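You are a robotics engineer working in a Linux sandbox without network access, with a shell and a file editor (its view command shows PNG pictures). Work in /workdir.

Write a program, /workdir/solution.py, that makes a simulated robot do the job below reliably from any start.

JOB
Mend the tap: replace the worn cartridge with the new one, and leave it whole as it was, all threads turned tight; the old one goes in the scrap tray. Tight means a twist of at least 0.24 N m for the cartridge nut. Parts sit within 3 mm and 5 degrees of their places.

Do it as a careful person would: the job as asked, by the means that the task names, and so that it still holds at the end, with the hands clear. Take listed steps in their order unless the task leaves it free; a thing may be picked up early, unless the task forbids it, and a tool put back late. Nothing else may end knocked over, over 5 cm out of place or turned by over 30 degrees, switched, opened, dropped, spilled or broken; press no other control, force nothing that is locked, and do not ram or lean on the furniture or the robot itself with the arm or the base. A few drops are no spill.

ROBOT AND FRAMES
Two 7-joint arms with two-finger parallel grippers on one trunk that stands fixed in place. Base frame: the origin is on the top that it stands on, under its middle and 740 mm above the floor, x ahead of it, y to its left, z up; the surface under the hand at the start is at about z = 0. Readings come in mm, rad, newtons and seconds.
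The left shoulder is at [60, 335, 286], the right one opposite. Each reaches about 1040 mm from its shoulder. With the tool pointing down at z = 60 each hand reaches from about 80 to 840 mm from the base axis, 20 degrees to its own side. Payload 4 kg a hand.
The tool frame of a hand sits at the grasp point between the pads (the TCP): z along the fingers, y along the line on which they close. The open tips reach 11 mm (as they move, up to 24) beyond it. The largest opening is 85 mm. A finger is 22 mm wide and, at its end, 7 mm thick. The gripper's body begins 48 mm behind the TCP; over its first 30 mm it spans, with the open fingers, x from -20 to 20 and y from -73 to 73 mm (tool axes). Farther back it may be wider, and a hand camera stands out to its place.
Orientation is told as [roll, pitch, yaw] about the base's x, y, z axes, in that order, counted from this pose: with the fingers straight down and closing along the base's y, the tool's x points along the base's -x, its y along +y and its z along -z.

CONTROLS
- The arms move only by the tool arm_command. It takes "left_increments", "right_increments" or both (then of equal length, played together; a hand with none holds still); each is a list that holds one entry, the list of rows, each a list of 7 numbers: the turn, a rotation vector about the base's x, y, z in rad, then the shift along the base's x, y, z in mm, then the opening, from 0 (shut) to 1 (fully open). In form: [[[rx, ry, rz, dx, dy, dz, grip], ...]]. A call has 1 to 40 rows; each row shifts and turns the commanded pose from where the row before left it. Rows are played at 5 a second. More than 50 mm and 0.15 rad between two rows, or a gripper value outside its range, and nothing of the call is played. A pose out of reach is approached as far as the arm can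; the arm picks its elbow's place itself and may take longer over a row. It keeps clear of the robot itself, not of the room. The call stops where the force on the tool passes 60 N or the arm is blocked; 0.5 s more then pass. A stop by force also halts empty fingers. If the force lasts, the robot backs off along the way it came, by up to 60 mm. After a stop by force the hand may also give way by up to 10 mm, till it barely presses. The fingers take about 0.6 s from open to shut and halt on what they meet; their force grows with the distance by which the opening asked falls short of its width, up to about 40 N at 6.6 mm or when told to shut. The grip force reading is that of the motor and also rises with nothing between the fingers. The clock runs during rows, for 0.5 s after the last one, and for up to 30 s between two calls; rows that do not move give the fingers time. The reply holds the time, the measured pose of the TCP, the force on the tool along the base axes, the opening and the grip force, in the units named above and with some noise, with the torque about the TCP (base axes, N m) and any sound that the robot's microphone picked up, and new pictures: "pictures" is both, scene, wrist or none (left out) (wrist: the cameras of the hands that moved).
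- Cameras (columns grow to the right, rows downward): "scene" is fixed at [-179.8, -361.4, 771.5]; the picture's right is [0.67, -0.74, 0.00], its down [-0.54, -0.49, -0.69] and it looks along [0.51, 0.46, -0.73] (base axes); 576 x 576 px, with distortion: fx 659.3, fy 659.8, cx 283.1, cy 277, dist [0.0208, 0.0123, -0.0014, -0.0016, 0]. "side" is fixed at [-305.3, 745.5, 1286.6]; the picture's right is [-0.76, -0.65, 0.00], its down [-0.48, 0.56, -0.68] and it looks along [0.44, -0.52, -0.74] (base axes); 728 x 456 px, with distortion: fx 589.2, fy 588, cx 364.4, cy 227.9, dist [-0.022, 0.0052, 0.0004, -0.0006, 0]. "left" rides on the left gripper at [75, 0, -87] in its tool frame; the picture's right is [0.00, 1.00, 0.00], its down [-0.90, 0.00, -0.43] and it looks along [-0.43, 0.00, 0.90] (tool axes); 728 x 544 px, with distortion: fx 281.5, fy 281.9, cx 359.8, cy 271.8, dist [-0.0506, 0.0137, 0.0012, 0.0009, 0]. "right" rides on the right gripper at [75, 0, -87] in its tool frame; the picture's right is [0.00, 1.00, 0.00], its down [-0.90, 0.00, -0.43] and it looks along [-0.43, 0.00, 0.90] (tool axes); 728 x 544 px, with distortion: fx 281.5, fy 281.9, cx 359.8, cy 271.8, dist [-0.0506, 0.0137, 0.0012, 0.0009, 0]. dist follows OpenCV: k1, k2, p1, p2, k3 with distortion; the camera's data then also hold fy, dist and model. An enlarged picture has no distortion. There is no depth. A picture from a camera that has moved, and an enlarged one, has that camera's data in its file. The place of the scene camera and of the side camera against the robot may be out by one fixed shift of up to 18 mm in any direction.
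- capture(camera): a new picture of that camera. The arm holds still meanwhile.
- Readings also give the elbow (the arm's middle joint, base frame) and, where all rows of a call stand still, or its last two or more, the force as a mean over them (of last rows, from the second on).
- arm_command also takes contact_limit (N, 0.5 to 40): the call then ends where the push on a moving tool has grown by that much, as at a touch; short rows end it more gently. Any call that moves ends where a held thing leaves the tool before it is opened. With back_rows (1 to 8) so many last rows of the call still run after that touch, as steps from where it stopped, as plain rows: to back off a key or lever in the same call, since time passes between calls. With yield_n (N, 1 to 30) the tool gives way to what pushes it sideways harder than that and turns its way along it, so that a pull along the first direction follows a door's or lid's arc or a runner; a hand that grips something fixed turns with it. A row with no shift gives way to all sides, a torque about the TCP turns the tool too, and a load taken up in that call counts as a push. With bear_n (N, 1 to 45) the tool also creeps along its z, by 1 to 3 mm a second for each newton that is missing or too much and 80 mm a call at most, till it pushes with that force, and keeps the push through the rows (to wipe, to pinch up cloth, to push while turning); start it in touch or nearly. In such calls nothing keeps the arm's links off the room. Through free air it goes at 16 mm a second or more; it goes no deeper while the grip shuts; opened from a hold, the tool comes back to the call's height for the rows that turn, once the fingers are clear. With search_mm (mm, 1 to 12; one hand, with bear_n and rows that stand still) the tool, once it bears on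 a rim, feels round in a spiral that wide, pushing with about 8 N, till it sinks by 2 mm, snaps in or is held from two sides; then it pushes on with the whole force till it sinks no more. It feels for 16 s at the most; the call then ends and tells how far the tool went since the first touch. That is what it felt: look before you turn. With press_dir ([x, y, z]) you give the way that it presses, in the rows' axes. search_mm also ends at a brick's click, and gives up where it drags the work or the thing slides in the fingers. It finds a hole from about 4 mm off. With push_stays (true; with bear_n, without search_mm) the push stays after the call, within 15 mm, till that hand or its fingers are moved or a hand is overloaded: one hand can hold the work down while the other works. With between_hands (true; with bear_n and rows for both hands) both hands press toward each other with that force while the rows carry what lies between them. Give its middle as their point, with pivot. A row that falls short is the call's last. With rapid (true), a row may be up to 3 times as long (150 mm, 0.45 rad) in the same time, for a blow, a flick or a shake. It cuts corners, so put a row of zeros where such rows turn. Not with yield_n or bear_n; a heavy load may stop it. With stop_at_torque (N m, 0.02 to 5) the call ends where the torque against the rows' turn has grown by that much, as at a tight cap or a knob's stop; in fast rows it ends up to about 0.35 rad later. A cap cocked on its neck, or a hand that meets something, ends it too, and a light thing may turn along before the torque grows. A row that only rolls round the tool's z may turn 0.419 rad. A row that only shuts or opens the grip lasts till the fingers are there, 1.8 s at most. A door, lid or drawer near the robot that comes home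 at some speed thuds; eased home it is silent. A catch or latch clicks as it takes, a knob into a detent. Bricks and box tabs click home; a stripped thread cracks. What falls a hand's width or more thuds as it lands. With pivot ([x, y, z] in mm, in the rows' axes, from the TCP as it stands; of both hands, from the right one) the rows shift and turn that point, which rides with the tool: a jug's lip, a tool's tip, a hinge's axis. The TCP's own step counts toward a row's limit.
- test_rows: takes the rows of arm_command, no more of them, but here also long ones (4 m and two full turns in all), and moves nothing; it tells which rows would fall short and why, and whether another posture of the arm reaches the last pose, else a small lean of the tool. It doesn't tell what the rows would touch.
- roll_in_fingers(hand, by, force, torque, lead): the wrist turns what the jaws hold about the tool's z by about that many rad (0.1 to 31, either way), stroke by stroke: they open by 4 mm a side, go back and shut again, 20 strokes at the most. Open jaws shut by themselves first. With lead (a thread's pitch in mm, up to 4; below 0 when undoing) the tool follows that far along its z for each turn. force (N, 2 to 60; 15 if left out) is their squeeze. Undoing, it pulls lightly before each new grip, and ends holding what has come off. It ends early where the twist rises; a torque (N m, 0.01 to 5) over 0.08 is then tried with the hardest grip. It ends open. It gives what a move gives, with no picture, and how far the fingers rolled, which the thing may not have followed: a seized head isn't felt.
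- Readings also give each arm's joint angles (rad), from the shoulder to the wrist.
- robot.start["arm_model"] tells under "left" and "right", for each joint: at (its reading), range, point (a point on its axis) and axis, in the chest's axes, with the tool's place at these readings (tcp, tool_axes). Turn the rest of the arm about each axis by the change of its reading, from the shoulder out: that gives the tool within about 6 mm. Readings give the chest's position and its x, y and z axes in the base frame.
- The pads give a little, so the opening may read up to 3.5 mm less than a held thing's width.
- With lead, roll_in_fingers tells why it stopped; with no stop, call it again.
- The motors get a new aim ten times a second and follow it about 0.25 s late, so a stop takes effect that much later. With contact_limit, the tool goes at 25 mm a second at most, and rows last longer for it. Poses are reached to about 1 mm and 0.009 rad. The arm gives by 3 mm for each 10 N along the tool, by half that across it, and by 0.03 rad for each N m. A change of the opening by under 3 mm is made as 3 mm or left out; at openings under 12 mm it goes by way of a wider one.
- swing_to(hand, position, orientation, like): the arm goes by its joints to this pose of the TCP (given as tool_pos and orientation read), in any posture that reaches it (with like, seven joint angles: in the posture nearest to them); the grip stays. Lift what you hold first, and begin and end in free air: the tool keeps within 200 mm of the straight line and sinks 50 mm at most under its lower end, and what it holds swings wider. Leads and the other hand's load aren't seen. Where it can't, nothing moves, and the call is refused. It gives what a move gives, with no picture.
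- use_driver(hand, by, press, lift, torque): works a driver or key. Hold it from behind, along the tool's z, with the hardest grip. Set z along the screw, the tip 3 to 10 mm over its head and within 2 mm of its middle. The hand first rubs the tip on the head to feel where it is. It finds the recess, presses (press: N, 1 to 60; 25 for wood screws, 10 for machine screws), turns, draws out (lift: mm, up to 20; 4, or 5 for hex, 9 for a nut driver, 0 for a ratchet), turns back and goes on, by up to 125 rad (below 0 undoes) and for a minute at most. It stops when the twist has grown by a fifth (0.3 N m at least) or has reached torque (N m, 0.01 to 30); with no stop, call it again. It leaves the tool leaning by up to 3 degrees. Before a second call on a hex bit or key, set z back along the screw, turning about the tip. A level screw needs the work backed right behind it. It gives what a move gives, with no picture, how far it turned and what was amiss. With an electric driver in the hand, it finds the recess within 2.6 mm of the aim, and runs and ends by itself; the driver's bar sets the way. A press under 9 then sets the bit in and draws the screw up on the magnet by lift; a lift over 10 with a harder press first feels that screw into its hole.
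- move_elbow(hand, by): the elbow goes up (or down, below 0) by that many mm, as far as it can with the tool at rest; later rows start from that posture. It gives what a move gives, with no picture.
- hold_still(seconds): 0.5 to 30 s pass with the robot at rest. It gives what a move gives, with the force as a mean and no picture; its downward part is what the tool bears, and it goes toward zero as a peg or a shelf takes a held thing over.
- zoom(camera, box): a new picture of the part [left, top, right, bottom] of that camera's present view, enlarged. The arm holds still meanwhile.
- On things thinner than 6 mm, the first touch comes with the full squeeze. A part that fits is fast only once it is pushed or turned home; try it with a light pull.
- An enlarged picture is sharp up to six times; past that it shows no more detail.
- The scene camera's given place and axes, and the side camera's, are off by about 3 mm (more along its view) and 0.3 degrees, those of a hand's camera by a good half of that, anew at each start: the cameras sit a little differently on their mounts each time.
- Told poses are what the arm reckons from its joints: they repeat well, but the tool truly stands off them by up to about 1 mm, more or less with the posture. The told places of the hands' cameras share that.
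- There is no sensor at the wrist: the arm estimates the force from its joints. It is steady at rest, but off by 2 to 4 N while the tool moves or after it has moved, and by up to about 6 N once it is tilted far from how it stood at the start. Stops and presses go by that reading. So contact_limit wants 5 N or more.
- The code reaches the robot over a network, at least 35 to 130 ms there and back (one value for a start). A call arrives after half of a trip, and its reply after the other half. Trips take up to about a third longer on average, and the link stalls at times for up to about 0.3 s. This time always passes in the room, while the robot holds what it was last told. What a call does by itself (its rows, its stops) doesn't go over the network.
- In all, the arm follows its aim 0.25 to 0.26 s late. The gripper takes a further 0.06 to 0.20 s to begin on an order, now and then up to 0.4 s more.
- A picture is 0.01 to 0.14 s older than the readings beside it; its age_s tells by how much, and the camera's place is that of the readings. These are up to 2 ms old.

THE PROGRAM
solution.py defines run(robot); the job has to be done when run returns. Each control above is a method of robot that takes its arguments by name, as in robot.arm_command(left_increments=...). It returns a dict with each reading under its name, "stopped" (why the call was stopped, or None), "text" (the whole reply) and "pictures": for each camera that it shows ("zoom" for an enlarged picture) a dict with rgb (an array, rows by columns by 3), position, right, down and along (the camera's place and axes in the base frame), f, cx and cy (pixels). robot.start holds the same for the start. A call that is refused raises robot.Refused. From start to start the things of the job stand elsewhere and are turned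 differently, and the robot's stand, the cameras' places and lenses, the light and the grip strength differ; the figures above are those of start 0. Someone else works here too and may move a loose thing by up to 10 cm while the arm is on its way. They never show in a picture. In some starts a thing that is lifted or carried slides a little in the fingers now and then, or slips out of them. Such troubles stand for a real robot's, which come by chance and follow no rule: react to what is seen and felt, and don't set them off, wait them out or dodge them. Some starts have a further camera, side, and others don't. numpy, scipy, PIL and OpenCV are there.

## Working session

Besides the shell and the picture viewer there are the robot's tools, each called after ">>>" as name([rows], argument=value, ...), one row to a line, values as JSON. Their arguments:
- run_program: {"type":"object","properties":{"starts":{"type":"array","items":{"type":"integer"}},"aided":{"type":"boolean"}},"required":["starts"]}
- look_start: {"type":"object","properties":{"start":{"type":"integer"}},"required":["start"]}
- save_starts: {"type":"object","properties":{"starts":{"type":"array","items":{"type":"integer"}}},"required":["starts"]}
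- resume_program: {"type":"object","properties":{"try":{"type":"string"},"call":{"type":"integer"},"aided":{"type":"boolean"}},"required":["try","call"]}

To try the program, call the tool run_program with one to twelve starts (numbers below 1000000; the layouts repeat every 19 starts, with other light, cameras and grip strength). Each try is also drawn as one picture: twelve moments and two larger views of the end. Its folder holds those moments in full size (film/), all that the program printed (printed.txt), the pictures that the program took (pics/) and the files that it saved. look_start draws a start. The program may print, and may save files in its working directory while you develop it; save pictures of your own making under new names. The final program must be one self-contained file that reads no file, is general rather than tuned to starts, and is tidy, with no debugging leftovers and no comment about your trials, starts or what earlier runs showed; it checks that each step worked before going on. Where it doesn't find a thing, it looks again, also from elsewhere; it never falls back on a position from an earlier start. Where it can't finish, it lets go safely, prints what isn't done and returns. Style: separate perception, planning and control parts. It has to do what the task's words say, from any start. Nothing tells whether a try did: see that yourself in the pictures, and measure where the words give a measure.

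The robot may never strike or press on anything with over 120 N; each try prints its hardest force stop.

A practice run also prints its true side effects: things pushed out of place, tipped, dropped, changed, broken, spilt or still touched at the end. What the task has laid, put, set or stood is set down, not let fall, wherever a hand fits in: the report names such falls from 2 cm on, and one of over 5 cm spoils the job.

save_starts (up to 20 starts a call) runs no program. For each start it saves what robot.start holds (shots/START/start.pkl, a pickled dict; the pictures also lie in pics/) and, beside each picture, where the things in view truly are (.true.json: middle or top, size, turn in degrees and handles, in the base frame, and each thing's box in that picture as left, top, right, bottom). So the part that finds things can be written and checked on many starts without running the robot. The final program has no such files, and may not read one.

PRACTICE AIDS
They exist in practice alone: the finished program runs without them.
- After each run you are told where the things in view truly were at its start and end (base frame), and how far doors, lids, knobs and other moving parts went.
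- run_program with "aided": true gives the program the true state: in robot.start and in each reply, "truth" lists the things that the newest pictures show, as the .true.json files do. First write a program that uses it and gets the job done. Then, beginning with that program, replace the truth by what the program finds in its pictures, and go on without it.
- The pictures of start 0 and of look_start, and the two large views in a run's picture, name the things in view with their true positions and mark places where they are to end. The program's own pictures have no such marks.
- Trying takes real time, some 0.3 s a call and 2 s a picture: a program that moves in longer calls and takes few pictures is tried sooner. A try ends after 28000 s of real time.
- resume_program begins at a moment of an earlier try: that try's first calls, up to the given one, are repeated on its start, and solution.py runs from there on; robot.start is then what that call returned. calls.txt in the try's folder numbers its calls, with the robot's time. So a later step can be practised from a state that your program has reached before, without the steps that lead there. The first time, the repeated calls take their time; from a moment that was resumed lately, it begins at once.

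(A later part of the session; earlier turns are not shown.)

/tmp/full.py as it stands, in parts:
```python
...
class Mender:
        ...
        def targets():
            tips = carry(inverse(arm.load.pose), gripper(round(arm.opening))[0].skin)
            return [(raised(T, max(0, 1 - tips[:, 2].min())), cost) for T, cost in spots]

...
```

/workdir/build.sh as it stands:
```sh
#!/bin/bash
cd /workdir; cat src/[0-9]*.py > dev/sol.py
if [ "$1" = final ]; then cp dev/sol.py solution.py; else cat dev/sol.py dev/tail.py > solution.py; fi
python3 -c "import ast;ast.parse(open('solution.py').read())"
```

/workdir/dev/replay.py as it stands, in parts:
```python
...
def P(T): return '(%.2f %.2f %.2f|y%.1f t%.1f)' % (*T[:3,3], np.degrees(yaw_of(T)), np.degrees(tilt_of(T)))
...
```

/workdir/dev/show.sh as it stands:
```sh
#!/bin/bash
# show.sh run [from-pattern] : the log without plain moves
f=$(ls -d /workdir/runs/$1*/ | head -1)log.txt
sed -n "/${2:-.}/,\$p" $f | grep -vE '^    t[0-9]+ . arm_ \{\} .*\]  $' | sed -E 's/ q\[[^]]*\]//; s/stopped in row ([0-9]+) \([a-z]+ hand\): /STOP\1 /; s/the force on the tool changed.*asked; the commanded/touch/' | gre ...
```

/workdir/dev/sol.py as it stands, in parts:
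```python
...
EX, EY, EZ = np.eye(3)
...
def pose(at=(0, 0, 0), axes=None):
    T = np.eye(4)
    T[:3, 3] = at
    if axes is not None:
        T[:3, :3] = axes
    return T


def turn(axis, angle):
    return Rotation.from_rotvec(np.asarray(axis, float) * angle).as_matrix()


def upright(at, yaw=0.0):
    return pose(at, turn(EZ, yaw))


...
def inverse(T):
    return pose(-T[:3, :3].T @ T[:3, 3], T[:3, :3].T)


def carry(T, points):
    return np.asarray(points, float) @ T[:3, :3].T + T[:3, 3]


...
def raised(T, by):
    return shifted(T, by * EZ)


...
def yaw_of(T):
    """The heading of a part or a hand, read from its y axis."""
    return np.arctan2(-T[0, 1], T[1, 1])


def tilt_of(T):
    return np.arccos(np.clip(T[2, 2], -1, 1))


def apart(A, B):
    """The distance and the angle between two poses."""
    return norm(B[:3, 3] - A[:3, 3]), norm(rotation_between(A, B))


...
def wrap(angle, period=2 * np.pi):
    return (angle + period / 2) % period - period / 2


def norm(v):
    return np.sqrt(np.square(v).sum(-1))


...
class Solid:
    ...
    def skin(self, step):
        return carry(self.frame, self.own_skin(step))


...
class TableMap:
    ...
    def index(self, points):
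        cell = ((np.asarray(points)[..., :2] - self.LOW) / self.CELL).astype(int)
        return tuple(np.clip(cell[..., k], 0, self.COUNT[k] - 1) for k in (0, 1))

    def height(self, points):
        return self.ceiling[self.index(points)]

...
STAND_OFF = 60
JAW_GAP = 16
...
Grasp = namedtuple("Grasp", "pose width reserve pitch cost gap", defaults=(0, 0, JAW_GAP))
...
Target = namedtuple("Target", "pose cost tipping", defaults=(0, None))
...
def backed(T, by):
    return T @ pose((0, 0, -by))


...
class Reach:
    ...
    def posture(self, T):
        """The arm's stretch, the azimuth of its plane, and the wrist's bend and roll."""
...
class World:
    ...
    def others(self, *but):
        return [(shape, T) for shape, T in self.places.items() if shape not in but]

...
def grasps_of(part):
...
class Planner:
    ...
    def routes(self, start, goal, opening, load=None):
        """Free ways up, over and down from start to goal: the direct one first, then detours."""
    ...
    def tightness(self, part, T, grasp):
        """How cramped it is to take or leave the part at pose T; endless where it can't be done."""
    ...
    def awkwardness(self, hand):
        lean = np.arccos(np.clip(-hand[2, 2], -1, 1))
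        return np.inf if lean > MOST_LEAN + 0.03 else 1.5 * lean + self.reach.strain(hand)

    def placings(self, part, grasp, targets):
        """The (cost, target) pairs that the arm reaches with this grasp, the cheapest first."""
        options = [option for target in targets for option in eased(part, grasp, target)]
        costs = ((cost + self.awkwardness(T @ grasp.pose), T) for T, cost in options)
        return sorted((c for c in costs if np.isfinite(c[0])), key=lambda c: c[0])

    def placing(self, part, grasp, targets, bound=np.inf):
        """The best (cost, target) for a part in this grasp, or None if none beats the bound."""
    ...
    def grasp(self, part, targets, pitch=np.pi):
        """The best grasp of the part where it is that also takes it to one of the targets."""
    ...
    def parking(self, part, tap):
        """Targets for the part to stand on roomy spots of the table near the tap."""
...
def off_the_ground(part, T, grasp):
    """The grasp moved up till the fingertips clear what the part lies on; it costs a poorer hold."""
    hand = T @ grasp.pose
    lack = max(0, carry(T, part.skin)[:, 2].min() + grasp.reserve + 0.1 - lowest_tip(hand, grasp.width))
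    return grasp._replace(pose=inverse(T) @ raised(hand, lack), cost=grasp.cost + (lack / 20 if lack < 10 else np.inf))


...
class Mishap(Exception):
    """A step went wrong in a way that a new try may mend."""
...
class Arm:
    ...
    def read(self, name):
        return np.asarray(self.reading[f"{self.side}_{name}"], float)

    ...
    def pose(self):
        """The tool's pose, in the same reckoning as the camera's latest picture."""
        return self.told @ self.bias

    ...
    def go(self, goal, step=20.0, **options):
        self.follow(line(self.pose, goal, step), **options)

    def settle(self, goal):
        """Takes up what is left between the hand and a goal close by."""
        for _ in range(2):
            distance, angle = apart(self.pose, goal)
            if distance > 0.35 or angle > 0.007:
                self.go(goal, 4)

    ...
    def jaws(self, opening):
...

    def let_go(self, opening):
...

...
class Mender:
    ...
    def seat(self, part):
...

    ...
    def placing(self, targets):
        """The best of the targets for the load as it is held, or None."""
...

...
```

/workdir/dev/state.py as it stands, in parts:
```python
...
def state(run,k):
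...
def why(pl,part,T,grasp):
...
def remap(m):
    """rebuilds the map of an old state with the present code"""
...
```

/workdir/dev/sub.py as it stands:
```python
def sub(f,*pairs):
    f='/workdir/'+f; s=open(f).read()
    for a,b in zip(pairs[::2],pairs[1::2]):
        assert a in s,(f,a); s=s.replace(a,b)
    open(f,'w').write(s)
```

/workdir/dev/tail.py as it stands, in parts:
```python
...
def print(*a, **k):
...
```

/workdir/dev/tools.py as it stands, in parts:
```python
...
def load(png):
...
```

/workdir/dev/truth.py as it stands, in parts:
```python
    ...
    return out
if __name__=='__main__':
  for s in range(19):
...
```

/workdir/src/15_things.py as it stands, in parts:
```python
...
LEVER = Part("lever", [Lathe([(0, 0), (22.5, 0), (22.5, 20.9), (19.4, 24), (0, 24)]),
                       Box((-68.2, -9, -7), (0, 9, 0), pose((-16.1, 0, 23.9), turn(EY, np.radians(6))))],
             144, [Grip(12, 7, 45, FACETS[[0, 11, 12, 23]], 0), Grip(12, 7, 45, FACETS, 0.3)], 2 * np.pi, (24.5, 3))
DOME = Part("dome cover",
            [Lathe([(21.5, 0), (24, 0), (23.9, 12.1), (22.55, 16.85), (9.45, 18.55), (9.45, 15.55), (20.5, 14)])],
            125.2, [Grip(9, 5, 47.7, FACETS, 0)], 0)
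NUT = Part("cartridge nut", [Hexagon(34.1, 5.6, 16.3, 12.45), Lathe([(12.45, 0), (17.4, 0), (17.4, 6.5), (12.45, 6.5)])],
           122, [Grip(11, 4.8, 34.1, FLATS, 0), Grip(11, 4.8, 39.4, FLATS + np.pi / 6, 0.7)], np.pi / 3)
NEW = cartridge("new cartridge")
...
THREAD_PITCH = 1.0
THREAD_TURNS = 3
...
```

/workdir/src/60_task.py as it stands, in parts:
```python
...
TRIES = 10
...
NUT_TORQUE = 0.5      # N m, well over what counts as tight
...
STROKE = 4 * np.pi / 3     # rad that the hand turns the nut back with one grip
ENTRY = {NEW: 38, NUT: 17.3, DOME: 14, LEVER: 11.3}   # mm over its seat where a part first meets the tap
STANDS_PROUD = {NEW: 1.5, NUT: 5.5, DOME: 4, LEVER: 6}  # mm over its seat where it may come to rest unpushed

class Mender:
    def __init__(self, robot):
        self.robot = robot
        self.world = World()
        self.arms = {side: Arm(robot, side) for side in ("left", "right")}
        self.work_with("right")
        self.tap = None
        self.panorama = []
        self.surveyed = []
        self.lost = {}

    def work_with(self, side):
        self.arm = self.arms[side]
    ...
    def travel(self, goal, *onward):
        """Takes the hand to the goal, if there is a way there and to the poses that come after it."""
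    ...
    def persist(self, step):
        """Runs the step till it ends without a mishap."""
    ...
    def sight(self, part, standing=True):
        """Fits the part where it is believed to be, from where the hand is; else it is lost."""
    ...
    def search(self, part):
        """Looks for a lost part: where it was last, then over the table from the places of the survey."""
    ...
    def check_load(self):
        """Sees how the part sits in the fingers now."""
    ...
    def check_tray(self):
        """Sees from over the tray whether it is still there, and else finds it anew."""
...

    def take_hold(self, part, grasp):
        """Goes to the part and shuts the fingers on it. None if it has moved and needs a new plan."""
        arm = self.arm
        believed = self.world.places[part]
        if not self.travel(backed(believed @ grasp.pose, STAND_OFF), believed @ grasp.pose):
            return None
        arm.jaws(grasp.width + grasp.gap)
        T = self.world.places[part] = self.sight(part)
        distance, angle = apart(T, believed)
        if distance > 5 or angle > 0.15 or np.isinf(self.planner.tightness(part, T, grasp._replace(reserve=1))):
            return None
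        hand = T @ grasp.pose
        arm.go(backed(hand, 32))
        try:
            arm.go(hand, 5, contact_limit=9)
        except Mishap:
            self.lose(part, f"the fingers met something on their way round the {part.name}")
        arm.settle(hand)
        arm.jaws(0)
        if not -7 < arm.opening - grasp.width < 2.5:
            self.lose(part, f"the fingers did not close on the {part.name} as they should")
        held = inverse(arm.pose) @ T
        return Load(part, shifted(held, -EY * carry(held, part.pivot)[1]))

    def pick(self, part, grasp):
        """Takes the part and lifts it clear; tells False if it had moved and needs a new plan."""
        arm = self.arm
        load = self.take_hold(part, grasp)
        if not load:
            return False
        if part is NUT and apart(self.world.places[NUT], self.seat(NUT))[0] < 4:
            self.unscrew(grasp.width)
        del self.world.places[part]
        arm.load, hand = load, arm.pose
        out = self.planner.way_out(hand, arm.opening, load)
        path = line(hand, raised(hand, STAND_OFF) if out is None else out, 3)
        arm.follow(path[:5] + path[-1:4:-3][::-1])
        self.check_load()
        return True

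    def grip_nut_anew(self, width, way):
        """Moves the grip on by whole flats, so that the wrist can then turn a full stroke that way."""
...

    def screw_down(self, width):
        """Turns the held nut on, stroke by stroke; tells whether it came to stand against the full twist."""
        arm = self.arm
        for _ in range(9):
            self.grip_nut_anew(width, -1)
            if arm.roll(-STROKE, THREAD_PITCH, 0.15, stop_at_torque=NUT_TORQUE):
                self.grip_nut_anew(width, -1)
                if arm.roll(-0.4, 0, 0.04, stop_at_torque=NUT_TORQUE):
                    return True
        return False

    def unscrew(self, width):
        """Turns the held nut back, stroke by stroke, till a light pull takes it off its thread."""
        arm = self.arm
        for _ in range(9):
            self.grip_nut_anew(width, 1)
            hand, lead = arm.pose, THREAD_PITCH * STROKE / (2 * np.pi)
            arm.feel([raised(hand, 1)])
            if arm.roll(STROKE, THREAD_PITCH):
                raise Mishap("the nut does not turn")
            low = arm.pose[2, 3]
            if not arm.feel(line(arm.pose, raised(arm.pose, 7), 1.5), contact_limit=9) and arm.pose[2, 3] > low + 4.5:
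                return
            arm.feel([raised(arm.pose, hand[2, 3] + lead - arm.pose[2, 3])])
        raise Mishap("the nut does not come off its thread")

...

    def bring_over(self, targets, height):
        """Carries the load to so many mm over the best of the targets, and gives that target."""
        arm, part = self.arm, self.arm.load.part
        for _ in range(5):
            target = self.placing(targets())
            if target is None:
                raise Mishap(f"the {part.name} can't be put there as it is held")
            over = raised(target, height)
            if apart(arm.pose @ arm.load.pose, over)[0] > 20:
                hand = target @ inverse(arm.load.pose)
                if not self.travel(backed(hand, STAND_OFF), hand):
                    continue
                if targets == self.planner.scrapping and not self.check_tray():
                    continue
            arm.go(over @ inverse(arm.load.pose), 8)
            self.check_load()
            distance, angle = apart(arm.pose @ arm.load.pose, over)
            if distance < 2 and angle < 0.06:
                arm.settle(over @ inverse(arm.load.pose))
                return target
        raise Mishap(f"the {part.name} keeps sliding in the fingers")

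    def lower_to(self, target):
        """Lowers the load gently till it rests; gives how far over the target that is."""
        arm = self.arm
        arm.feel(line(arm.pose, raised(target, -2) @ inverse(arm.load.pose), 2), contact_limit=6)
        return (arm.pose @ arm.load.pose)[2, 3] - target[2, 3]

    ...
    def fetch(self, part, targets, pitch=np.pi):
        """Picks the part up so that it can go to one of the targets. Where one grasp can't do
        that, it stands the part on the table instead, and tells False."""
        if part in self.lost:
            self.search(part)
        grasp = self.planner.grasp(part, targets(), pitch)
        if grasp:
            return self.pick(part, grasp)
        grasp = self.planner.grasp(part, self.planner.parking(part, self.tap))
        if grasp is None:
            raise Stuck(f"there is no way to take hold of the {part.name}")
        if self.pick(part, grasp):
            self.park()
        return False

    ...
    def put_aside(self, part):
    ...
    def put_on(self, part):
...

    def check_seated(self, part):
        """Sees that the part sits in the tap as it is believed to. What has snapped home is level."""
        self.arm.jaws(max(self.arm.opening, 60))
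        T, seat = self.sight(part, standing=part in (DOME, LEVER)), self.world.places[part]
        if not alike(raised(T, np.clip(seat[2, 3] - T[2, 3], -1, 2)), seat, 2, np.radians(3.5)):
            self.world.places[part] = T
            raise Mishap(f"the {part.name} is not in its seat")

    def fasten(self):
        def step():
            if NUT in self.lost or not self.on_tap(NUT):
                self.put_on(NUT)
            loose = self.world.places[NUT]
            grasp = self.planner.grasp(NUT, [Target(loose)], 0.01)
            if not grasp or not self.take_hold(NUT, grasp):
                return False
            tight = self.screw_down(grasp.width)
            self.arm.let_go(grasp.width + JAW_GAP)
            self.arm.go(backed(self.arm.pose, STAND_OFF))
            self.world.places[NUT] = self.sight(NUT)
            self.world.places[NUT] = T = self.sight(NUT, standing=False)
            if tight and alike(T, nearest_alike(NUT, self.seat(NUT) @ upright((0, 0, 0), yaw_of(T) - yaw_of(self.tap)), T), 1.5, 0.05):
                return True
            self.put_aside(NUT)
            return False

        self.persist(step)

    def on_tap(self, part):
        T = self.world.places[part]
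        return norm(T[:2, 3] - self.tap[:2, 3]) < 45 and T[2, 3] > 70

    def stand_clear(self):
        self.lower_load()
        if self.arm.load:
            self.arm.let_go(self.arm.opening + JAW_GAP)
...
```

View /workdir/m.png

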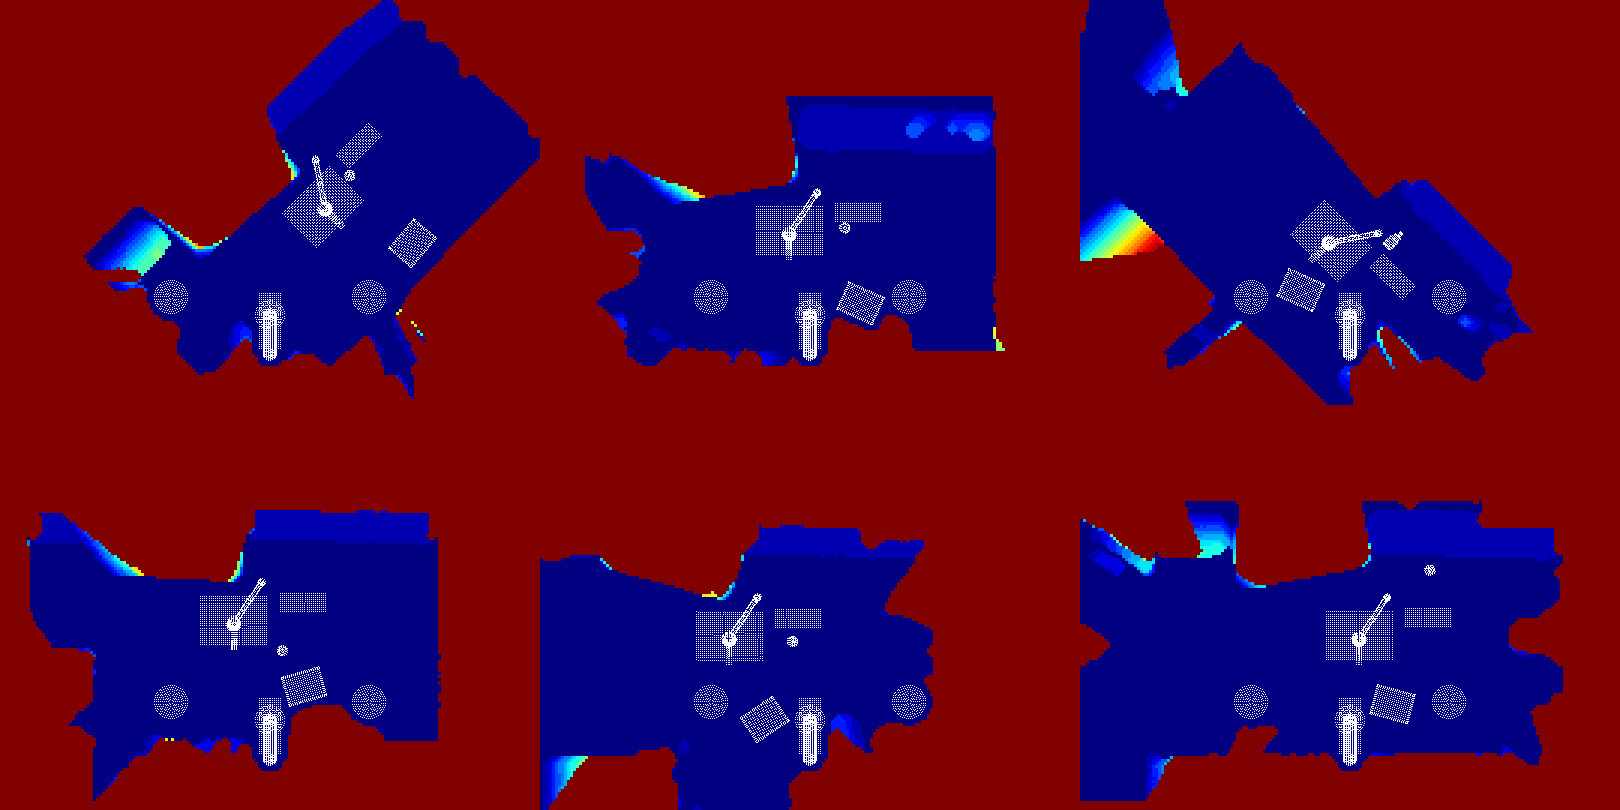

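```bash
cd /workdir; cat > /tmp/t2.py <<'E'
import sys; sys.path.insert(0,'/workdir/dev')
from state import *
m=remap(state('028_start27',4)); pl=m.planner; T=m.world.places[NEW]
print(P(T), pl.grasp(NEW,[Target(m.seat(NEW))],0.3))
ts=pl.parking(NEW,m.tap); print(sorted({(round(t.pose[0,3]),round(t.pose[1,3]),round(float(t.cost),1)) for t in ts}))
g=pl.grasp(NEW,ts); print(g.width,np.degrees(g.pitch),g.cost,P(T@g.pose),(T@g.pose)[:3,:3].T)
c,X=pl.placing(NEW,g,ts); print(c,P(X),P(X@g.pose))
g2=Grasp(g.pose,g.width,0.3); r=pl.placing(NEW,g2,ts); print(r and (r[0],P(r[1])))
pls=pl.placings(NEW,g2,ts); print(len(pls)); 
for i,(c,X) in enumerate(pls[:200]):
    t=pl.tightness(NEW,X,g2)
    if np.isfinite(t) or i<4: print(i,round(c,2),P(X),P(X@g.pose),why(pl,NEW,X,g2))
    if i>70 and np.isfinite(t): break
E
python3 /tmp/t2.py | cut -c1-220 | head -30
```

```text
(227.12 -121.24 16.68|y-46.3 t89.9) None
[(200, 291, 1.7), (220, 231, 1.5), (240, 331, 2.4), (280, -169, 2.4), (340, -149, 1.6), (340, -49, 1.2), (400, 11, 1.2), (540, 111, 2.6)]
9 75.0 0.6 (276.48 -170.87 35.30|y132.7 t163.1) [[ 0.63 -0.74 -0.25]
 [-0.73 -0.67  0.14]
 [-0.27  0.1  -0.96]]
5.356862038039241 (395.24 19.24 3.86|y30.0 t16.0) (395.92 18.06 76.27|y120.0 t121.0)
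(np.float64(5.356862038039241), '(395.24 19.24 3.86|y30.0 t16.0)')
81
0 5.36 (395.24 19.24 3.86|y30.0 t16.0) (395.92 18.06 76.27|y120.0 t121.0) ([[40.0, 22.9], [40.0, 22.9]], 19.4, 'hov 0.2', True, 'tight 0.00')
1 5.36 (408.83 5.64 3.86|y-120.0 t16.0) (407.65 6.33 76.27|y-30.0 t121.0) ([[40.0, -839.1], [40.0, -839.1]], -831.4, 'hov 0.2', False, 'tight inf')
2 5.54 (228.83 225.64 3.86|y-120.0 t16.0) (227.65 226.33 76.27|y-30.0 t121.0) ([[40.0, 22.9], [40.0, 22.9]], -663.8, 'hov 0.2', True, 'tight inf')
3 5.71 (208.83 285.64 3.86|y-120.0 t16.0) (207.65 286.33 76.27|y-30.0 t121.0) ([[40.0, 35.0], [40.0, 35.0]], 40.0, 'hov 0.2', True, 'tight 0.00')
6 6.2 (393.03 23.07 5.57|y30.0 t23.4) (398.40 13.77 77.20|y120.0 t128.4) ([[40.0, 39.5], [40.0, 39.5]], 30.0, 'hov 0.2', True, 'tight 0.00')
9 6.37 (232.66 223.43 5.57|y-120.0 t23.4) (223.36 228.81 77.20|y-30.0 t128.4) ([[40.0, 39.5], [40.0, 39.5]], 38.1, 'hov 0.2', True, 'tight 0.00')
10 6.52 (248.83 325.64 3.86|y-120.0 t16.0) (247.65 326.33 76.27|y-30.0 t121.0) ([[40.0, 40.0], [40.0, 40.0]], 40.0, 'hov 0.3', True, 'tight 0.00')
11 6.54 (212.66 283.43 5.57|y-120.0 t23.4) (203.36 288.81 77.20|y-30.0 t128.4) ([[40.0, 40.0], [40.0, 40.0]], 40.0, 'hov 0.1', True, 'tight 0.00')
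13 6.65 (531.59 115.60 3.86|y60.0 t16.0) (532.77 114.92 76.27|y150.0 t121.0) ([[40.0, 40.0], [40.0, 40.0]], 40.0, 'hov 0.1', True, 'tight 0.00')
18 7.13 (390.63 27.23 7.42|y30.0 t32.0) (401.29 8.76 76.64|y120.0 t137.0) ([[40.0, 40.0], [40.0, 40.0]], 40.0, 'hov 0.2', True, 'tight 0.00')
19 7.28 (236.82 221.04 7.42|y-120.0 t32.0) (218.35 231.70 76.64|y-30.0 t137.0) ([[40.0, 40.0], [40.0, 40.0]], 40.0, 'hov 0.1', True, 'tight 0.00')
20 7.3 (247.40 318.17 5.57|y-150.0 t23.4) (242.03 327.47 77.20|y-60.0 t128.4) ([[40.0, 40.0], [40.0, 40.0]], 40.0, 'hov 0.2', True, 'tight 0.00')
21 7.31 (229.80 214.02 7.42|y-150.0 t32.0) (219.14 232.49 76.64|y-60.0 t137.0) ([[40.0, 13.8], [40.0, 13.8]], 13.9, 'hov 0.2', True, 'tight 0.04')
22 7.32 (203.61 221.04 7.42|y120.0 t32.0) (222.08 231.70 76.64|y-150.0 t137.0) ([[34.1, 36.2], [40.0, 36.2]], 38.2, 'hov 0.2', True, 'tight 0.00')
23 7.33 (252.66 323.43 5.57|y-120.0 t23.4) (243.36 328.81 77.20|y-30.0 t128.4) ([[40.0, 40.0], [40.0, 40.0]], 40.0, 'hov 0.2', True, 'tight 0.00')
24 7.41 (239.38 230.62 7.42|y-90.0 t32.0) (218.06 230.62 76.64|y-0.0 t137.0) ([[40.0, 40.0], [40.0, 40.0]], 40.0, 'hov 0.5', True, 'tight 0.00')
25 7.46 (216.82 281.04 7.42|y-120.0 t32.0) (198.35 291.70 76.64|y-30.0 t137.0) ([[40.0, 40.0], [40.0, 40.0]], 40.0, 'hov 0.1', True, 'tight 0.00')
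26 7.47 (209.80 274.02 7.42|y-150.0 t32.0) (199.14 292.49 76.64|y-60.0 t137.0) ([[40.0, 40.0], [40.0, 40.0]], 40.0, 'hov 0.1', True, 'tight 0.00')
28 7.48 (527.76 117.81 5.57|y60.0 t23.4) (537.07 112.44 77.20|y150.0 t128.4) ([[40.0, 40.0], [40.0, 40.0]], 40.0, 'hov 0.1', True, 'tight 0.00')
30 7.55 (525.84 110.62 5.57|y90.0 t23.4) (536.58 110.62 77.20|y180.0 t128.4) ([[40.0, 40.0], [40.0, 40.0]], 40.0, 'hov 0.2', True, 'tight 0.00')
32 8.18 (249.80 314.02 7.42|y-150.0 t32.0) (239.14 332.49 76.64|y-60.0 t137.0) ([[40.0, 40.0], [40.0, 40.0]], 40.0, 'hov 0.1', True, 'tight 0.00')
33 8.24 (256.82 321.04 7.42|y-120.0 t32.0) (238.35 331.70 76.64|y-30.0 t137.0) ([[40.0, 40.0], [40.0, 40.0]], 40.0, 'hov 0.2', True, 'tight 0.00')
```

```bash
cd /workdir; cat > /tmp/e3.py <<'E'
import sys; sys.path.insert(0,'/workdir/dev')
from sub import sub
s=open('/workdir/src/60_task.py').read()
def cut(a,b): return s[s.index(a):s.index(b)]
sub('src/60_task.py',
cut('    def take_hold(','        arm.jaws(grasp.width + grasp.gap)'),
'''    def approach(self, part, targets, pitch=np.pi):
        """Goes to stand off from the best grasp that takes the part to one of the targets; gives that grasp."""
        for _ in range(TRIES):
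            grasp = self.planner.grasp(part, targets, pitch)
            if grasp is None:
                break
            hand = self.world.places[part] @ grasp.pose
            if self.travel(backed(hand, STAND_OFF), hand):
                return grasp
        return None

    def take_hold(self, part, grasp):
        """Shuts the fingers on the part ahead. None if it has moved and needs a new plan."""
        arm = self.arm
        believed = self.world.places[part]
''',
cut('    def screw_down(','    def unscrew('),
'''    def screw_down(self, width):
        """Turns the held nut on, stroke by stroke; tells whether it came to stand against the full twist."""
        arm = self.arm
        for _ in range(9):
            for angle, pitch, pace in ((STROKE, THREAD_PITCH, 0.15), (0.4, 0, 0.04)):
                self.grip_nut_anew(width, -1)
                roll = arm.reach.posture(arm.pose)[3]
                stop = arm.roll(-angle, pitch, pace, stop_at_torque=NUT_TORQUE)
                self.nut_turns += (roll - arm.reach.posture(arm.pose)[3]) / (2 * np.pi)
                if not stop:
                    break
            else:
                return True
        return False

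''',
cut('    def bring_over(','    def lower_to('),
'''    def head_for(self, targets, height):
        """Carries the load to stand off from the best target that there is a way to; gives that target."""
        arm = self.arm
        for _ in range(2 * TRIES):
            target = self.placing(targets())
            if target is None:
                break
            if apart(arm.pose @ arm.load.pose, raised(target, height))[0] < 20:
                return target
            hand = target @ inverse(arm.load.pose)
            if self.travel(backed(hand, STAND_OFF), hand) and (targets != self.planner.scrapping or self.check_tray()):
                return target
        raise Mishap(f"the {arm.load.part.name} can't be put there as it is held")

    def bring_over(self, targets, height):
        """Carries the load to so many mm over the best of the targets, and gives that target."""
        arm = self.arm
        for _ in range(5):
            target = self.head_for(targets, height)
            over = raised(target, height)
            arm.go(over @ inverse(arm.load.pose), 8)
            self.check_load()
            distance, angle = apart(arm.pose @ arm.load.pose, over)
            if distance < 2 and angle < 0.06:
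                arm.settle(over @ inverse(arm.load.pose))
                return target
        raise Mishap(f"the {arm.load.part.name} keeps sliding in the fingers")

''',
'''        grasp = self.planner.grasp(part, targets(), pitch)
        if grasp:
            return self.pick(part, grasp)
        grasp = self.planner.grasp(part, self.planner.parking(part, self.tap))
''','''        grasp = self.approach(part, targets(), pitch)
        if grasp:
            return self.pick(part, grasp)
        grasp = self.approach(part, self.planner.parking(part, self.tap))
''',
cut('    def fasten(','    def on_tap('),
'''    def fasten(self):
        def step():
            if NUT in self.lost:
                self.search(NUT)
            if not self.sits_level(NUT):
                self.put_on(NUT)
                self.nut_turns = 0
            grasp = self.approach(NUT, [Target(self.world.places[NUT])], 0.01)
            if not grasp or not self.take_hold(NUT, grasp):
                return False
            tight = self.screw_down(grasp.width)
            self.arm.let_go(grasp.width + JAW_GAP)
            self.arm.go(backed(self.arm.pose, STAND_OFF))
            if tight and self.nut_turns > THREAD_TURNS - 0.5:
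                self.world.places[NUT] = self.seat(NUT)
                return True
            print("Trying again: the nut has not run down its whole thread.")
            self.put_aside(NUT)
            return False

        self.persist(step)

    def sits_level(self, part):
        T = self.world.places[part]
        return tilt_of(T) < 0.06 and apart(T, self.seat(part))[0] < STANDS_PROUD[part]

''',
'''        self.lost = {}
''','''        self.lost = {}
        self.nut_turns = 0
''',
'''STANDS_PROUD = {NEW: 1.5, NUT: 5.5, DOME: 4, LEVER: 6}''','''STANDS_PROUD = {NEW: 2.5, NUT: 7, DOME: 5, LEVER: 6}''',
'''if part is NUT and apart(self.world.places[NUT], self.seat(NUT))[0] < 4:''','''if part is NUT and self.sits_level(NUT):''')
E
python3 /tmp/e3.py; ./build.sh; ls -d runs/02[3-8]*/state4.pkl | tr '\n' ' '; for r in 028_start15; do dev/show.sh $r "step 5 done" 170 | grep -B6 -A3 "not in its seat" | head -40; done; grep -h "near NUT\|near NEW" runs/028_*/log.txt | awk '{print $3,$6,$7}' | tr '\n' ';' | cut -c1-2500
```

```text
runs/024_start12/state4.pkl runs/024_start17/state4.pkl runs/024_start3/state4.pkl runs/024_start8/state4.pkl runs/025_start17/state4.pkl runs/025_start5/state4.pkl runs/025_start6/state4.pkl runs/025_start7/state4.pkl runs/025_start8/state4.pkl runs/025_start9/state4.pkl runs/028_start10/state4.pkl runs/028_start11/state4.pkl runs/028_start13/state4.pkl runs/028_start14/state4.pkl runs/028_start15/state4.pkl runs/028_start16/state4.pkl runs/028_start18/state4.pkl runs/028_start21/state4.pkl runs/028_start22/state4.pkl runs/028_start27/state4.pkl runs/028_start31/state4.pkl   #86 held NUT (180.61 20.40 61.96|y-59.9 t0.5) s=0.70 moved [ 0.22 -0.1  -0.99] [-0.02 -0.43  0.03] [0.3s]
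  #87 held NUT (322.21 121.41 144.46|y0.2 t0.0) s=0.76 moved [ 0.17 -0.07  2.83] [-0.02  0.16  0.1 ] [0.3s]
  #88 held NUT (321.06 120.69 147.06|y-0.3 t0.0) s=0.80 moved [ 0.02 -0.02 -0.01] [-0.01  0.04  0.06] [0.3s]
    t1539 l arm_ {'contact_limit': 6} (320.82 120.45 157.36|y180.0 t0.7) w34.0 F[ 0.5  2.8 -1. ] STOP13 touch  
  lower_to 4.66 (321.40 120.72 126.66|y-0.2 t0.0) [7.1s]
  #89 near NUT (322.90 120.43 128.66|y-0.2 t2.5) s=0.81  [0.1s]
Trying again: the cartridge nut is not in its seat.
  grasp ('NUT', ('w34 p0 c0.0', '(321.62 120.67 158.00|y179.8 t2.5)')) [0.2s]
  #90 near NUT (322.96 120.70 128.65|y-0.3 t2.5) s=0.81  [0.1s]
    t1551 l arm_ {'contact_limit': 9} (321.13 120.87 158.93|y179.6 t2.4) w50.5 F[-0.1  1.1 -0.8]  
NEW 86.21|y1.1 t0.2);NUT 125.54|y0.1 t0.3);NUT 122.98|y-23.4 t0.2);NEW 87.08|y-0.9 t0.3);NEW 86.89|y-1.3 t0.2);NUT 125.94|y0.1 t0.3);NUT 123.06|y-23.8 t0.4);NEW 86.65|y46.4 t0.6);NUT 125.48|y44.7 t0.3);NUT 122.24|y20.4 t0.9);NUT 132.90|y1.6 t18.6);NEW 87.89|y-1.2 t0.5);NUT 126.52|y0.3 t0.5);NUT 123.88|y-25.9 t0.4);NUT 123.90|y-25.9 t0.9);NUT 126.46|y0.1 t0.4);NUT 123.64|y-26.5 t0.4);NUT 123.87|y-26.6 t1.0);NUT 126.53|y-0.0 t0.3);NUT 123.52|y-20.8 t0.3);NUT 123.74|y-20.8 t1.0);NUT 126.45|y-0.3 t0.4);NUT 123.93|y-28.5 t0.7);NUT 123.87|y-28.4 t0.6);NUT 126.59|y-0.1 t0.4);NUT 123.54|y-23.0 t0.3);NUT 124.33|y-23.0 t0.6);NUT 128.66|y-0.2 t2.5);NUT 128.65|y-0.3 t2.5);NUT 126.89|y-0.1 t0.3);NUT 123.79|y-27.0 t0.3);NUT 123.77|y-26.9 t1.0);NUT 126.67|y-0.3 t0.4);NUT 123.63|y-21.6 t0.7);NUT 123.59|y-21.4 t0.7);NUT 126.51|y-0.1 t0.3);NUT 123.95|y-20.8 t0.3);NUT 124.27|y-20.9 t0.7);NUT 126.90|y-0.1 t0.5);NUT 124.01|y-23.4 t0.3);NUT 123.94|y-23.4 t0.6);NUT 17.07|y-135.6 t1.5);NEW 86.13|y-1.2 t0.3);NUT 127.81|y-0.0 t3.2);NUT 122.58|y24.9 t0.7);NEW 87.96|y44.8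 t0.4);NUT 127.26|y45.1 t0.1);NUT 124.16|y20.6 t0.4);NUT 124.43|y20.7 t0.7);NUT 134.48|y-170.4 t21.4);NUT 127.08|y45.7 t0.2);NUT 124.25|y24.4 t0.5);NUT 124.53|y24.5 t0.9);NUT 126.94|y45.4 t0.2);NUT 124.34|y24.6 t0.4);NUT 124.02|y24.8 t0.4);NUT 126.79|y45.2 t0.2);NUT 124.09|y20.4 t0.1);NUT 124.33|y20.4 t0.8);NUT 126.56|y45.0 t0.1);NUT 123.99|y21.5 t0.2);NUT 124.33|y21.5 t0.7);NUT 126.50|y45.2 t0.1);NUT 123.98|y18.8 t0.2);NUT 124.09|y18.8 t0.7);NUT 126.68|y45.2 t0.1);NUT 124.10|y25.2 t0.1);NUT 125.01|y25.4 t1.8);NUT 126.88|y45.0 t0.4);NUT 124.14|y22.3 t0.1);NUT 124.37|y22.4 t0.8);NUT 126.82|y45.4 t0.2);NUT 124.22|y18.6 t0.2);NUT 124.18|y18.6 t0.7);NEW 86.74|y-5.0 t0.3);NEW 87.01|y-6.1 t0.2);NEW 86.75|y-1.7 t0.2);NUT 125.80|y0.4 t0.5);NUT 123.38|y-16.7 t0.9);NUT 123.12|y-16.7 t0.5);NUT 126.09|y-0.3 t0.6);NUT 123.11|y-19.9 t0.9);NEW 5.25|y108.0 t29.7);NEW 87.42|y46.8 t0.2);NUT 126.66|y44.4 t0.1);NUT 123.46|y25.2 t0.6);NUT 123.63|y25.3 t1.0);NUT 126.47|y44.6 t0.2);NUT 123.69|y25.2 t0.8);NUT 123.88|y25.6 t0.7);NUT 126.42|y44.4 t0.3);NUT 123.60|y16.2 t0.6);NUT 123.57|y16.5 t0.8);NUT 126.26|y44.5 t0.3);NUT 123.51|y19.9 t0.5);NUT 123.93|y20.1 t1.0);NUT 126.36|y44.3 t0.2);NUT 123.88|y24.3 t0.6);NUT 123.80|y24.6 t0.9);NUT 126.28|y44.4 t0.3);NUT 123.76|y25.2 t0.6);NUT 124.14|y25.5 t0.9);NUT 126.43|y44.3 t0.7);NUT 123.63|y24.1 t0.5);NUT 124.06|y24.3 t1.1);NUT 126.32|y44.3 t0.1);NUT 123.70|y15.1 t0.8);NUT 123.73|y15.3 t0.8);NUT 12
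```

```bash
cd /workdir; cat > /tmp/e4.py <<'E'
import sys; sys.path.insert(0,'/workdir/dev')
from sub import sub
s=open('/workdir/src/60_task.py').read()
def cut(a,b): return s[s.index(a):s.index(b)]
sub('src/60_task.py',
cut('    def check_seated(','    def fasten('),
'''    def check_seated(self, part):
        """Sees that the part sits in the tap, and the right way round. What has snapped home is level."""
        self.arm.jaws(max(self.arm.opening, 60))
        T = self.world.places[part] = self.sight(part, standing=part in (DOME, LEVER))
        askew = part.dots is not None and abs(wrap(yaw_of(T) - yaw_of(self.tap))) > np.radians(3.3)
        if askew or not self.sits_level(part):
            raise Mishap(f"the {part.name} is not in its seat")
        if part is not NUT:
            self.world.places[part] = self.seat(part)

''',
'''        T = self.world.places[part]
        return tilt_of(T) < 0.06 and apart(T, self.seat(part))[0] < STANDS_PROUD[part]
''','''        off = inverse(self.seat(part)) @ self.world.places[part]
        return tilt_of(off) < 0.075 and norm(off[:2, 3]) < 3 and -3 < off[2, 3] < STANDS_PROUD[part]
''','NUT: 7, DOME: 5','NUT: 7.5, DOME: 5')
E
python3 /tmp/e4.py; ./build.sh; cat > dev/mc.py <<'E'
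import sys; sys.path.insert(0,'/workdir/dev')
from state import *
from multiprocessing import Pool
RUNS=['025_start17','025_start5','025_start6','025_start7','025_start9','028_start10','028_start11','028_start13','028_start14','028_start15','028_start16','028_start18','028_start21','028_start22','028_start27','028_start31']
def lie(part,tilt,at,rng):
    ax=turn(EZ,rng.uniform(0,7))@turn(EY,np.radians(tilt))@turn(EZ,rng.uniform(0,7) if part is not LEVER else 0)
    return pose(np.r_[at-(ax@part.pivot)[:2],-(part.skin@ax[2]).min()],ax)
def sample_case(m,kind,rng):
    part,tilt,src=kind
    for _ in range(300):
        if src=='moved': c=carry(m.world.places[part],part.pivot)[:2]; d=rng.uniform(55,100)
        else:
            c0=carry(m.world.places[part],part.pivot)[:2]; c=c0+(m.tap[:2,3]-c0)*rng.uniform(); d=abs(rng.normal(0,130))
        a=rng.uniform(0,7); T=lie(part,tilt,c+d*np.array([np.cos(a),np.sin(a)]),rng)
        pts=carry(T,part.skin); top=pts.copy(); top[:,2]=25
        if m.world.distance(pts,[part]).min()>2 and m.world.distance(top,[part]).min()>2 and m.world.table.height(pts).max()<10: return T
def attempt(m,part):
    pl=m.planner; T=m.world.places[part]; start=m.arm.pose
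    turns=np.arange(0,2*np.pi,np.pi/6) if part in (NUT,DOME) else [0]
    for how,ts,p in (('direct',[Target(m.seat(part)@upright((0,0,0),a)) for a in turns],0.3),('park',None,np.pi)):
        ts=ts or pl.parking(part,m.tap)
        for _ in range(6):
            g=pl.grasp(part,ts,p)
            if not g: break
            goal=backed(T@g.pose,STAND_OFF)
            if next(pl.routes(start,goal,50),None): return how,g
            pl.reach.barred.append(goal)
    return 'NONE',None
def prep(run,part):
    m=remap(state(run,4))
    for q in (NEW,NUT,DOME,LEVER):
        if q is part: break
        m.world.places[q]=m.seat(q)
    return m
KINDS={'NEWm':(NEW,0,'moved'),'NUTm':(NUT,0,'moved'),'DOMEm':(DOME,0,'moved'),'LEVERm':(LEVER,0,'moved'),'NEW90':(NEW,90,'drop'),'NUT0':(NUT,0,'drop'),'NUT90':(NUT,90,'drop'),'NUT180':(NUT,180,'drop'),'DOME0':(DOME,0,'drop'),'DOME180':(DOME,180,'drop'),'LEVER0':(LEVER,0,'drop'),'LEVER180':(LEVER,176,'drop')}
def job(a):
    run,name,n=a; kind=KINDS[name]; part=kind[0]; rng=np.random.default_rng(abs(sum(map(ord,run+name)))); out=[]
    m=prep(run,part); T0=m.world.places[part]
    if name=='NEWm' and tilt_of(T0)>1: kind=(NEW,90,'moved')
    for k in range(n):
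        m.world.places[part]=T0; T=m.world.places[part]=sample_case(m,kind,rng); m.arm.reach.barred=[]; t0=time.time()
        how,g=attempt(m,part); c=carry(T,part.pivot)
        out.append((name,how,run,carry(inverse(m.tap),c).round()[:2].tolist(),round(norm(c[:2]-m.arm.reach.shoulder[:2])),round(time.time()-t0,1),T))
    return out
if __name__=='__main__':
    names=sys.argv[2:] or KINDS
    with Pool(2) as p: R=sum(p.map(job,[(r,k,int(sys.argv[1])) for k in names for r in RUNS],1),[])
    pickle.dump(R,open('/tmp/mc.pkl','wb'))
    for k in names: print(k,dict(collections.Counter(r[1] for r in R if r[0]==k)),'max %.0fs'%max(r[5] for r in R if r[0]==k),' '.join('%s%s/%d'%(r[2][9:],[int(x) for x in r[3]],r[4]) for r in R if r[0]==k and r[1]=='NONE').replace(', ',','))
E
export OMP_NUM_THREADS=1 OPENBLAS_NUM_THREADS=1; time python3 dev/mc.py 3
```

```text
Still running in the background as job /tmp/bash_jobs.1000/5cf1dd21c05d (pid 5467).
```

```bash
cd /tmp/bash_jobs.1000/5cf1dd21c05d; cat stdout stderr
```

```text
NEWm {'direct': 44, 'NONE': 3, 'park': 1} max 7s 17[195,-30]/635 27[130,-194]/220 27[246,-167]/258
NUTm {'NONE': 3, 'park': 11, 'direct': 34} max 3s 17[151,272]/434 5[-238,-100]/415 9[113,99]/488
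DOMEm {'direct': 42, 'NONE': 4, 'park': 2} max 7s 17[-106,16]/426 5[100,164]/389 5[105,242]/370 16[142,230]/410
LEVERm {'direct': 43, 'NONE': 4, 'park': 1} max 4s 13[109,232]/365 13[98,268]/357 15[115,246]/380 16[-209,53]/266
NEW90 {'park': 40, 'NONE': 8} max 6s 5[-53,-131]/491 9[152,-84]/647 15[16,-137]/449 15[262,-119]/623 18[-164,48]/161 21[122,-83]/530 27[174,-332]/81 31[-130,139]/747
NUT0 {'direct': 31, 'NONE': 5, 'park': 12} max 2s 17[172,28]/578 15[131,-65]/483 15[112,-112]/498 15[137,-60]/486 27[-193,58]/587
NUT90 {'park': 33, 'NONE': 15} max 3s 17[144,258]/432 5[-252,-268]/583 6[137,24]/439 9[166,72]/546 10[145,-66]/632 11[-129,-34]/311 11[105,100]/357 11[-227,2]/265 13[153,16]/454 14[-88,-152]/333 16[-46,134]/280 21[108,-111]/500 22[131,-101]/486 27[-73,131]/590 31[157,-344]/445
NUT180 {'park': 38, 'NONE': 10} max 5s 17[155,158]/487 7[135,-52]/474 9[141,14]/566 9[120,-18]/575 10[117,-108]/582 11[94,139]/330 13[111,22]/414 16[-230,-268]/583 22[-104,18]/224 22[137,-86]/486
DOME0 {'direct': 42, 'NONE': 5, 'park': 1} max 8s 7[157,217]/415 11[-54,152]/194 13[121,102]/392 13[119,-90]/483 15[169,-59]/512
DOME180 {'park': 39, 'NONE': 9} max 13s 5[145,-98]/577 6[117,-100]/490 13[124,-110]/500 14[85,223]/411 14[124,-50]/456 16[158,-95]/585 18[131,-9]/460 21[123,-69]/540 22[155,-83]/502
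LEVER0 {'direct': 39, 'park': 1, 'NONE': 8} max 57s 6[-288,27]/191 6[131,26]/433 10[-106,-27]/548 10[55,135]/756 13[58,426]/377 13[118,224]/373 15[86,170]/353 18[133,-225]/556
LEVER180 {'park': 42, 'NONE': 6} max 12s 17[149,184]/468 5[182,-52]/573 9[55,142]/416 10[-81,255]/827 11[155,-52]/486 16[118,-108]/566

real	11m5.530s
user	21m41.770s
sys	0m11.684s
```

```bash
cd /workdir; cat > /tmp/t3.py <<'E'
import sys; sys.path.insert(0,'/workdir/dev')
from mc import *
R=[r for r in pickle.load(open('/tmp/mc.pkl','rb')) if r[1]=='NONE' and r[0].endswith('m')]
ims=[]
for name,how,run,loc,rad,_,T in R:
    part=KINDS[name][0]; m=prep(run,part); m.world.places[part]=T; pl=m.planner; w=m.world
    cnt=collections.Counter()
    for g in grasps_of(part):
        if (T@g.pose)[2,2]>=-.4 or g.gap>10: continue
        g=off_the_ground(part,T,g); h=T@g.pose
        if np.isinf(g.cost): cnt['ground']+=1; continue
        if np.isinf(pl.awkwardness(h)): cnt['reach']+=1; continue
        c,hv,hs,wo,tt=why(pl,part,T,g._replace(width=g.width-8))
        c=np.array(c)[0]
        k='tips' if c[0]<2.5 else 'rest' if c[1]<2.5 else 'hover' if hv<2.5 else 'hstr' if 'inf' in hs else 'wayout' if not wo else 'ok'
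        if k in('tips','rest'): k+='U' if min(c)<-100 else 'M'
        cnt[k]+=1
    print(name,run,loc,rad,m.arm.side,dict(cnt))
    h=w.table.ceiling; im=cv2.resize(cv2.applyColorMap(np.clip(h/400*255,0,255).astype(np.uint8),cv2.COLORMAP_JET),None,fx=8,fy=8,interpolation=0)
    for sh,S in w.others():
        for p in carry(S,sh.skin): cv2.circle(im,(int((p[1]+900)*.8),int((p[0]+300)*.8)),0,(0,255,0) if sh is part else (255,255,255))
    ims.append(cv2.getRectSubPix(im,(260,260),((T[1,3]+900)*.8,(T[0,3]+300)*.8))[::-1,::-1])
while len(ims)%7: ims.append(ims[0]*0)
cv2.imwrite('/workdir/m.png',np.vstack([np.hstack(ims[i:i+7]) for i in range(0,len(ims),7)]))
E
python3 /tmp/t3.py
```

```text
NEWm 025_start17 [195.0, -30.0] 635 left {'reach': 557, 'tipsU': 335, 'restU': 159, 'restM': 97, 'tipsM': 4}
NEWm 028_start27 [130.0, -194.0] 220 right {'reach': 313, 'tipsM': 97, 'tipsU': 16, 'ground': 224, 'restU': 31, 'hover': 1, 'restM': 13, 'ok': 1}
NEWm 028_start27 [246.0, -167.0] 258 right {'ground': 262, 'reach': 285, 'ok': 4, 'restM': 27, 'restU': 12, 'tipsU': 109, 'tipsM': 16, 'hstr': 3}
NUTm 025_start17 [151.0, 272.0] 434 left {'reach': 54, 'tipsU': 49, 'restU': 5}
NUTm 025_start5 [-238.0, -100.0] 415 left {'reach': 61, 'tipsM': 25, 'restM': 11, 'restU': 9, 'tipsU': 2}
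NUTm 025_start9 [113.0, 99.0] 488 left {'tipsU': 16, 'tipsM': 32, 'reach': 43, 'restU': 16, 'ok': 1}
DOMEm 025_start17 [-106.0, 16.0] 426 left {'reach': 110, 'tipsM': 103, 'tipsU': 3}
DOMEm 025_start5 [100.0, 164.0] 389 left {'reach': 110, 'restU': 21, 'restM': 4, 'tipsU': 81}
DOMEm 025_start5 [105.0, 242.0] 370 left {'reach': 113, 'restU': 65, 'restM': 2, 'tipsU': 36}
DOMEm 028_start16 [142.0, 230.0] 410 left {'tipsU': 68, 'reach': 111, 'restU': 35, 'restM': 2}
LEVERm 028_start13 [109.0, 232.0] 365 left {'tipsU': 110, 'reach': 135, 'restU': 7}
LEVERm 028_start13 [98.0, 268.0] 357 left {'reach': 144, 'tipsU': 94, 'restU': 14}
LEVERm 028_start15 [115.0, 246.0] 380 left {'reach': 138, 'restU': 29, 'tipsU': 84, 'ok': 1}
LEVERm 028_start16 [-209.0, 53.0] 266 left {'restM': 46, 'reach': 184, 'ok': 9, 'hover': 1, 'restU': 12}
```

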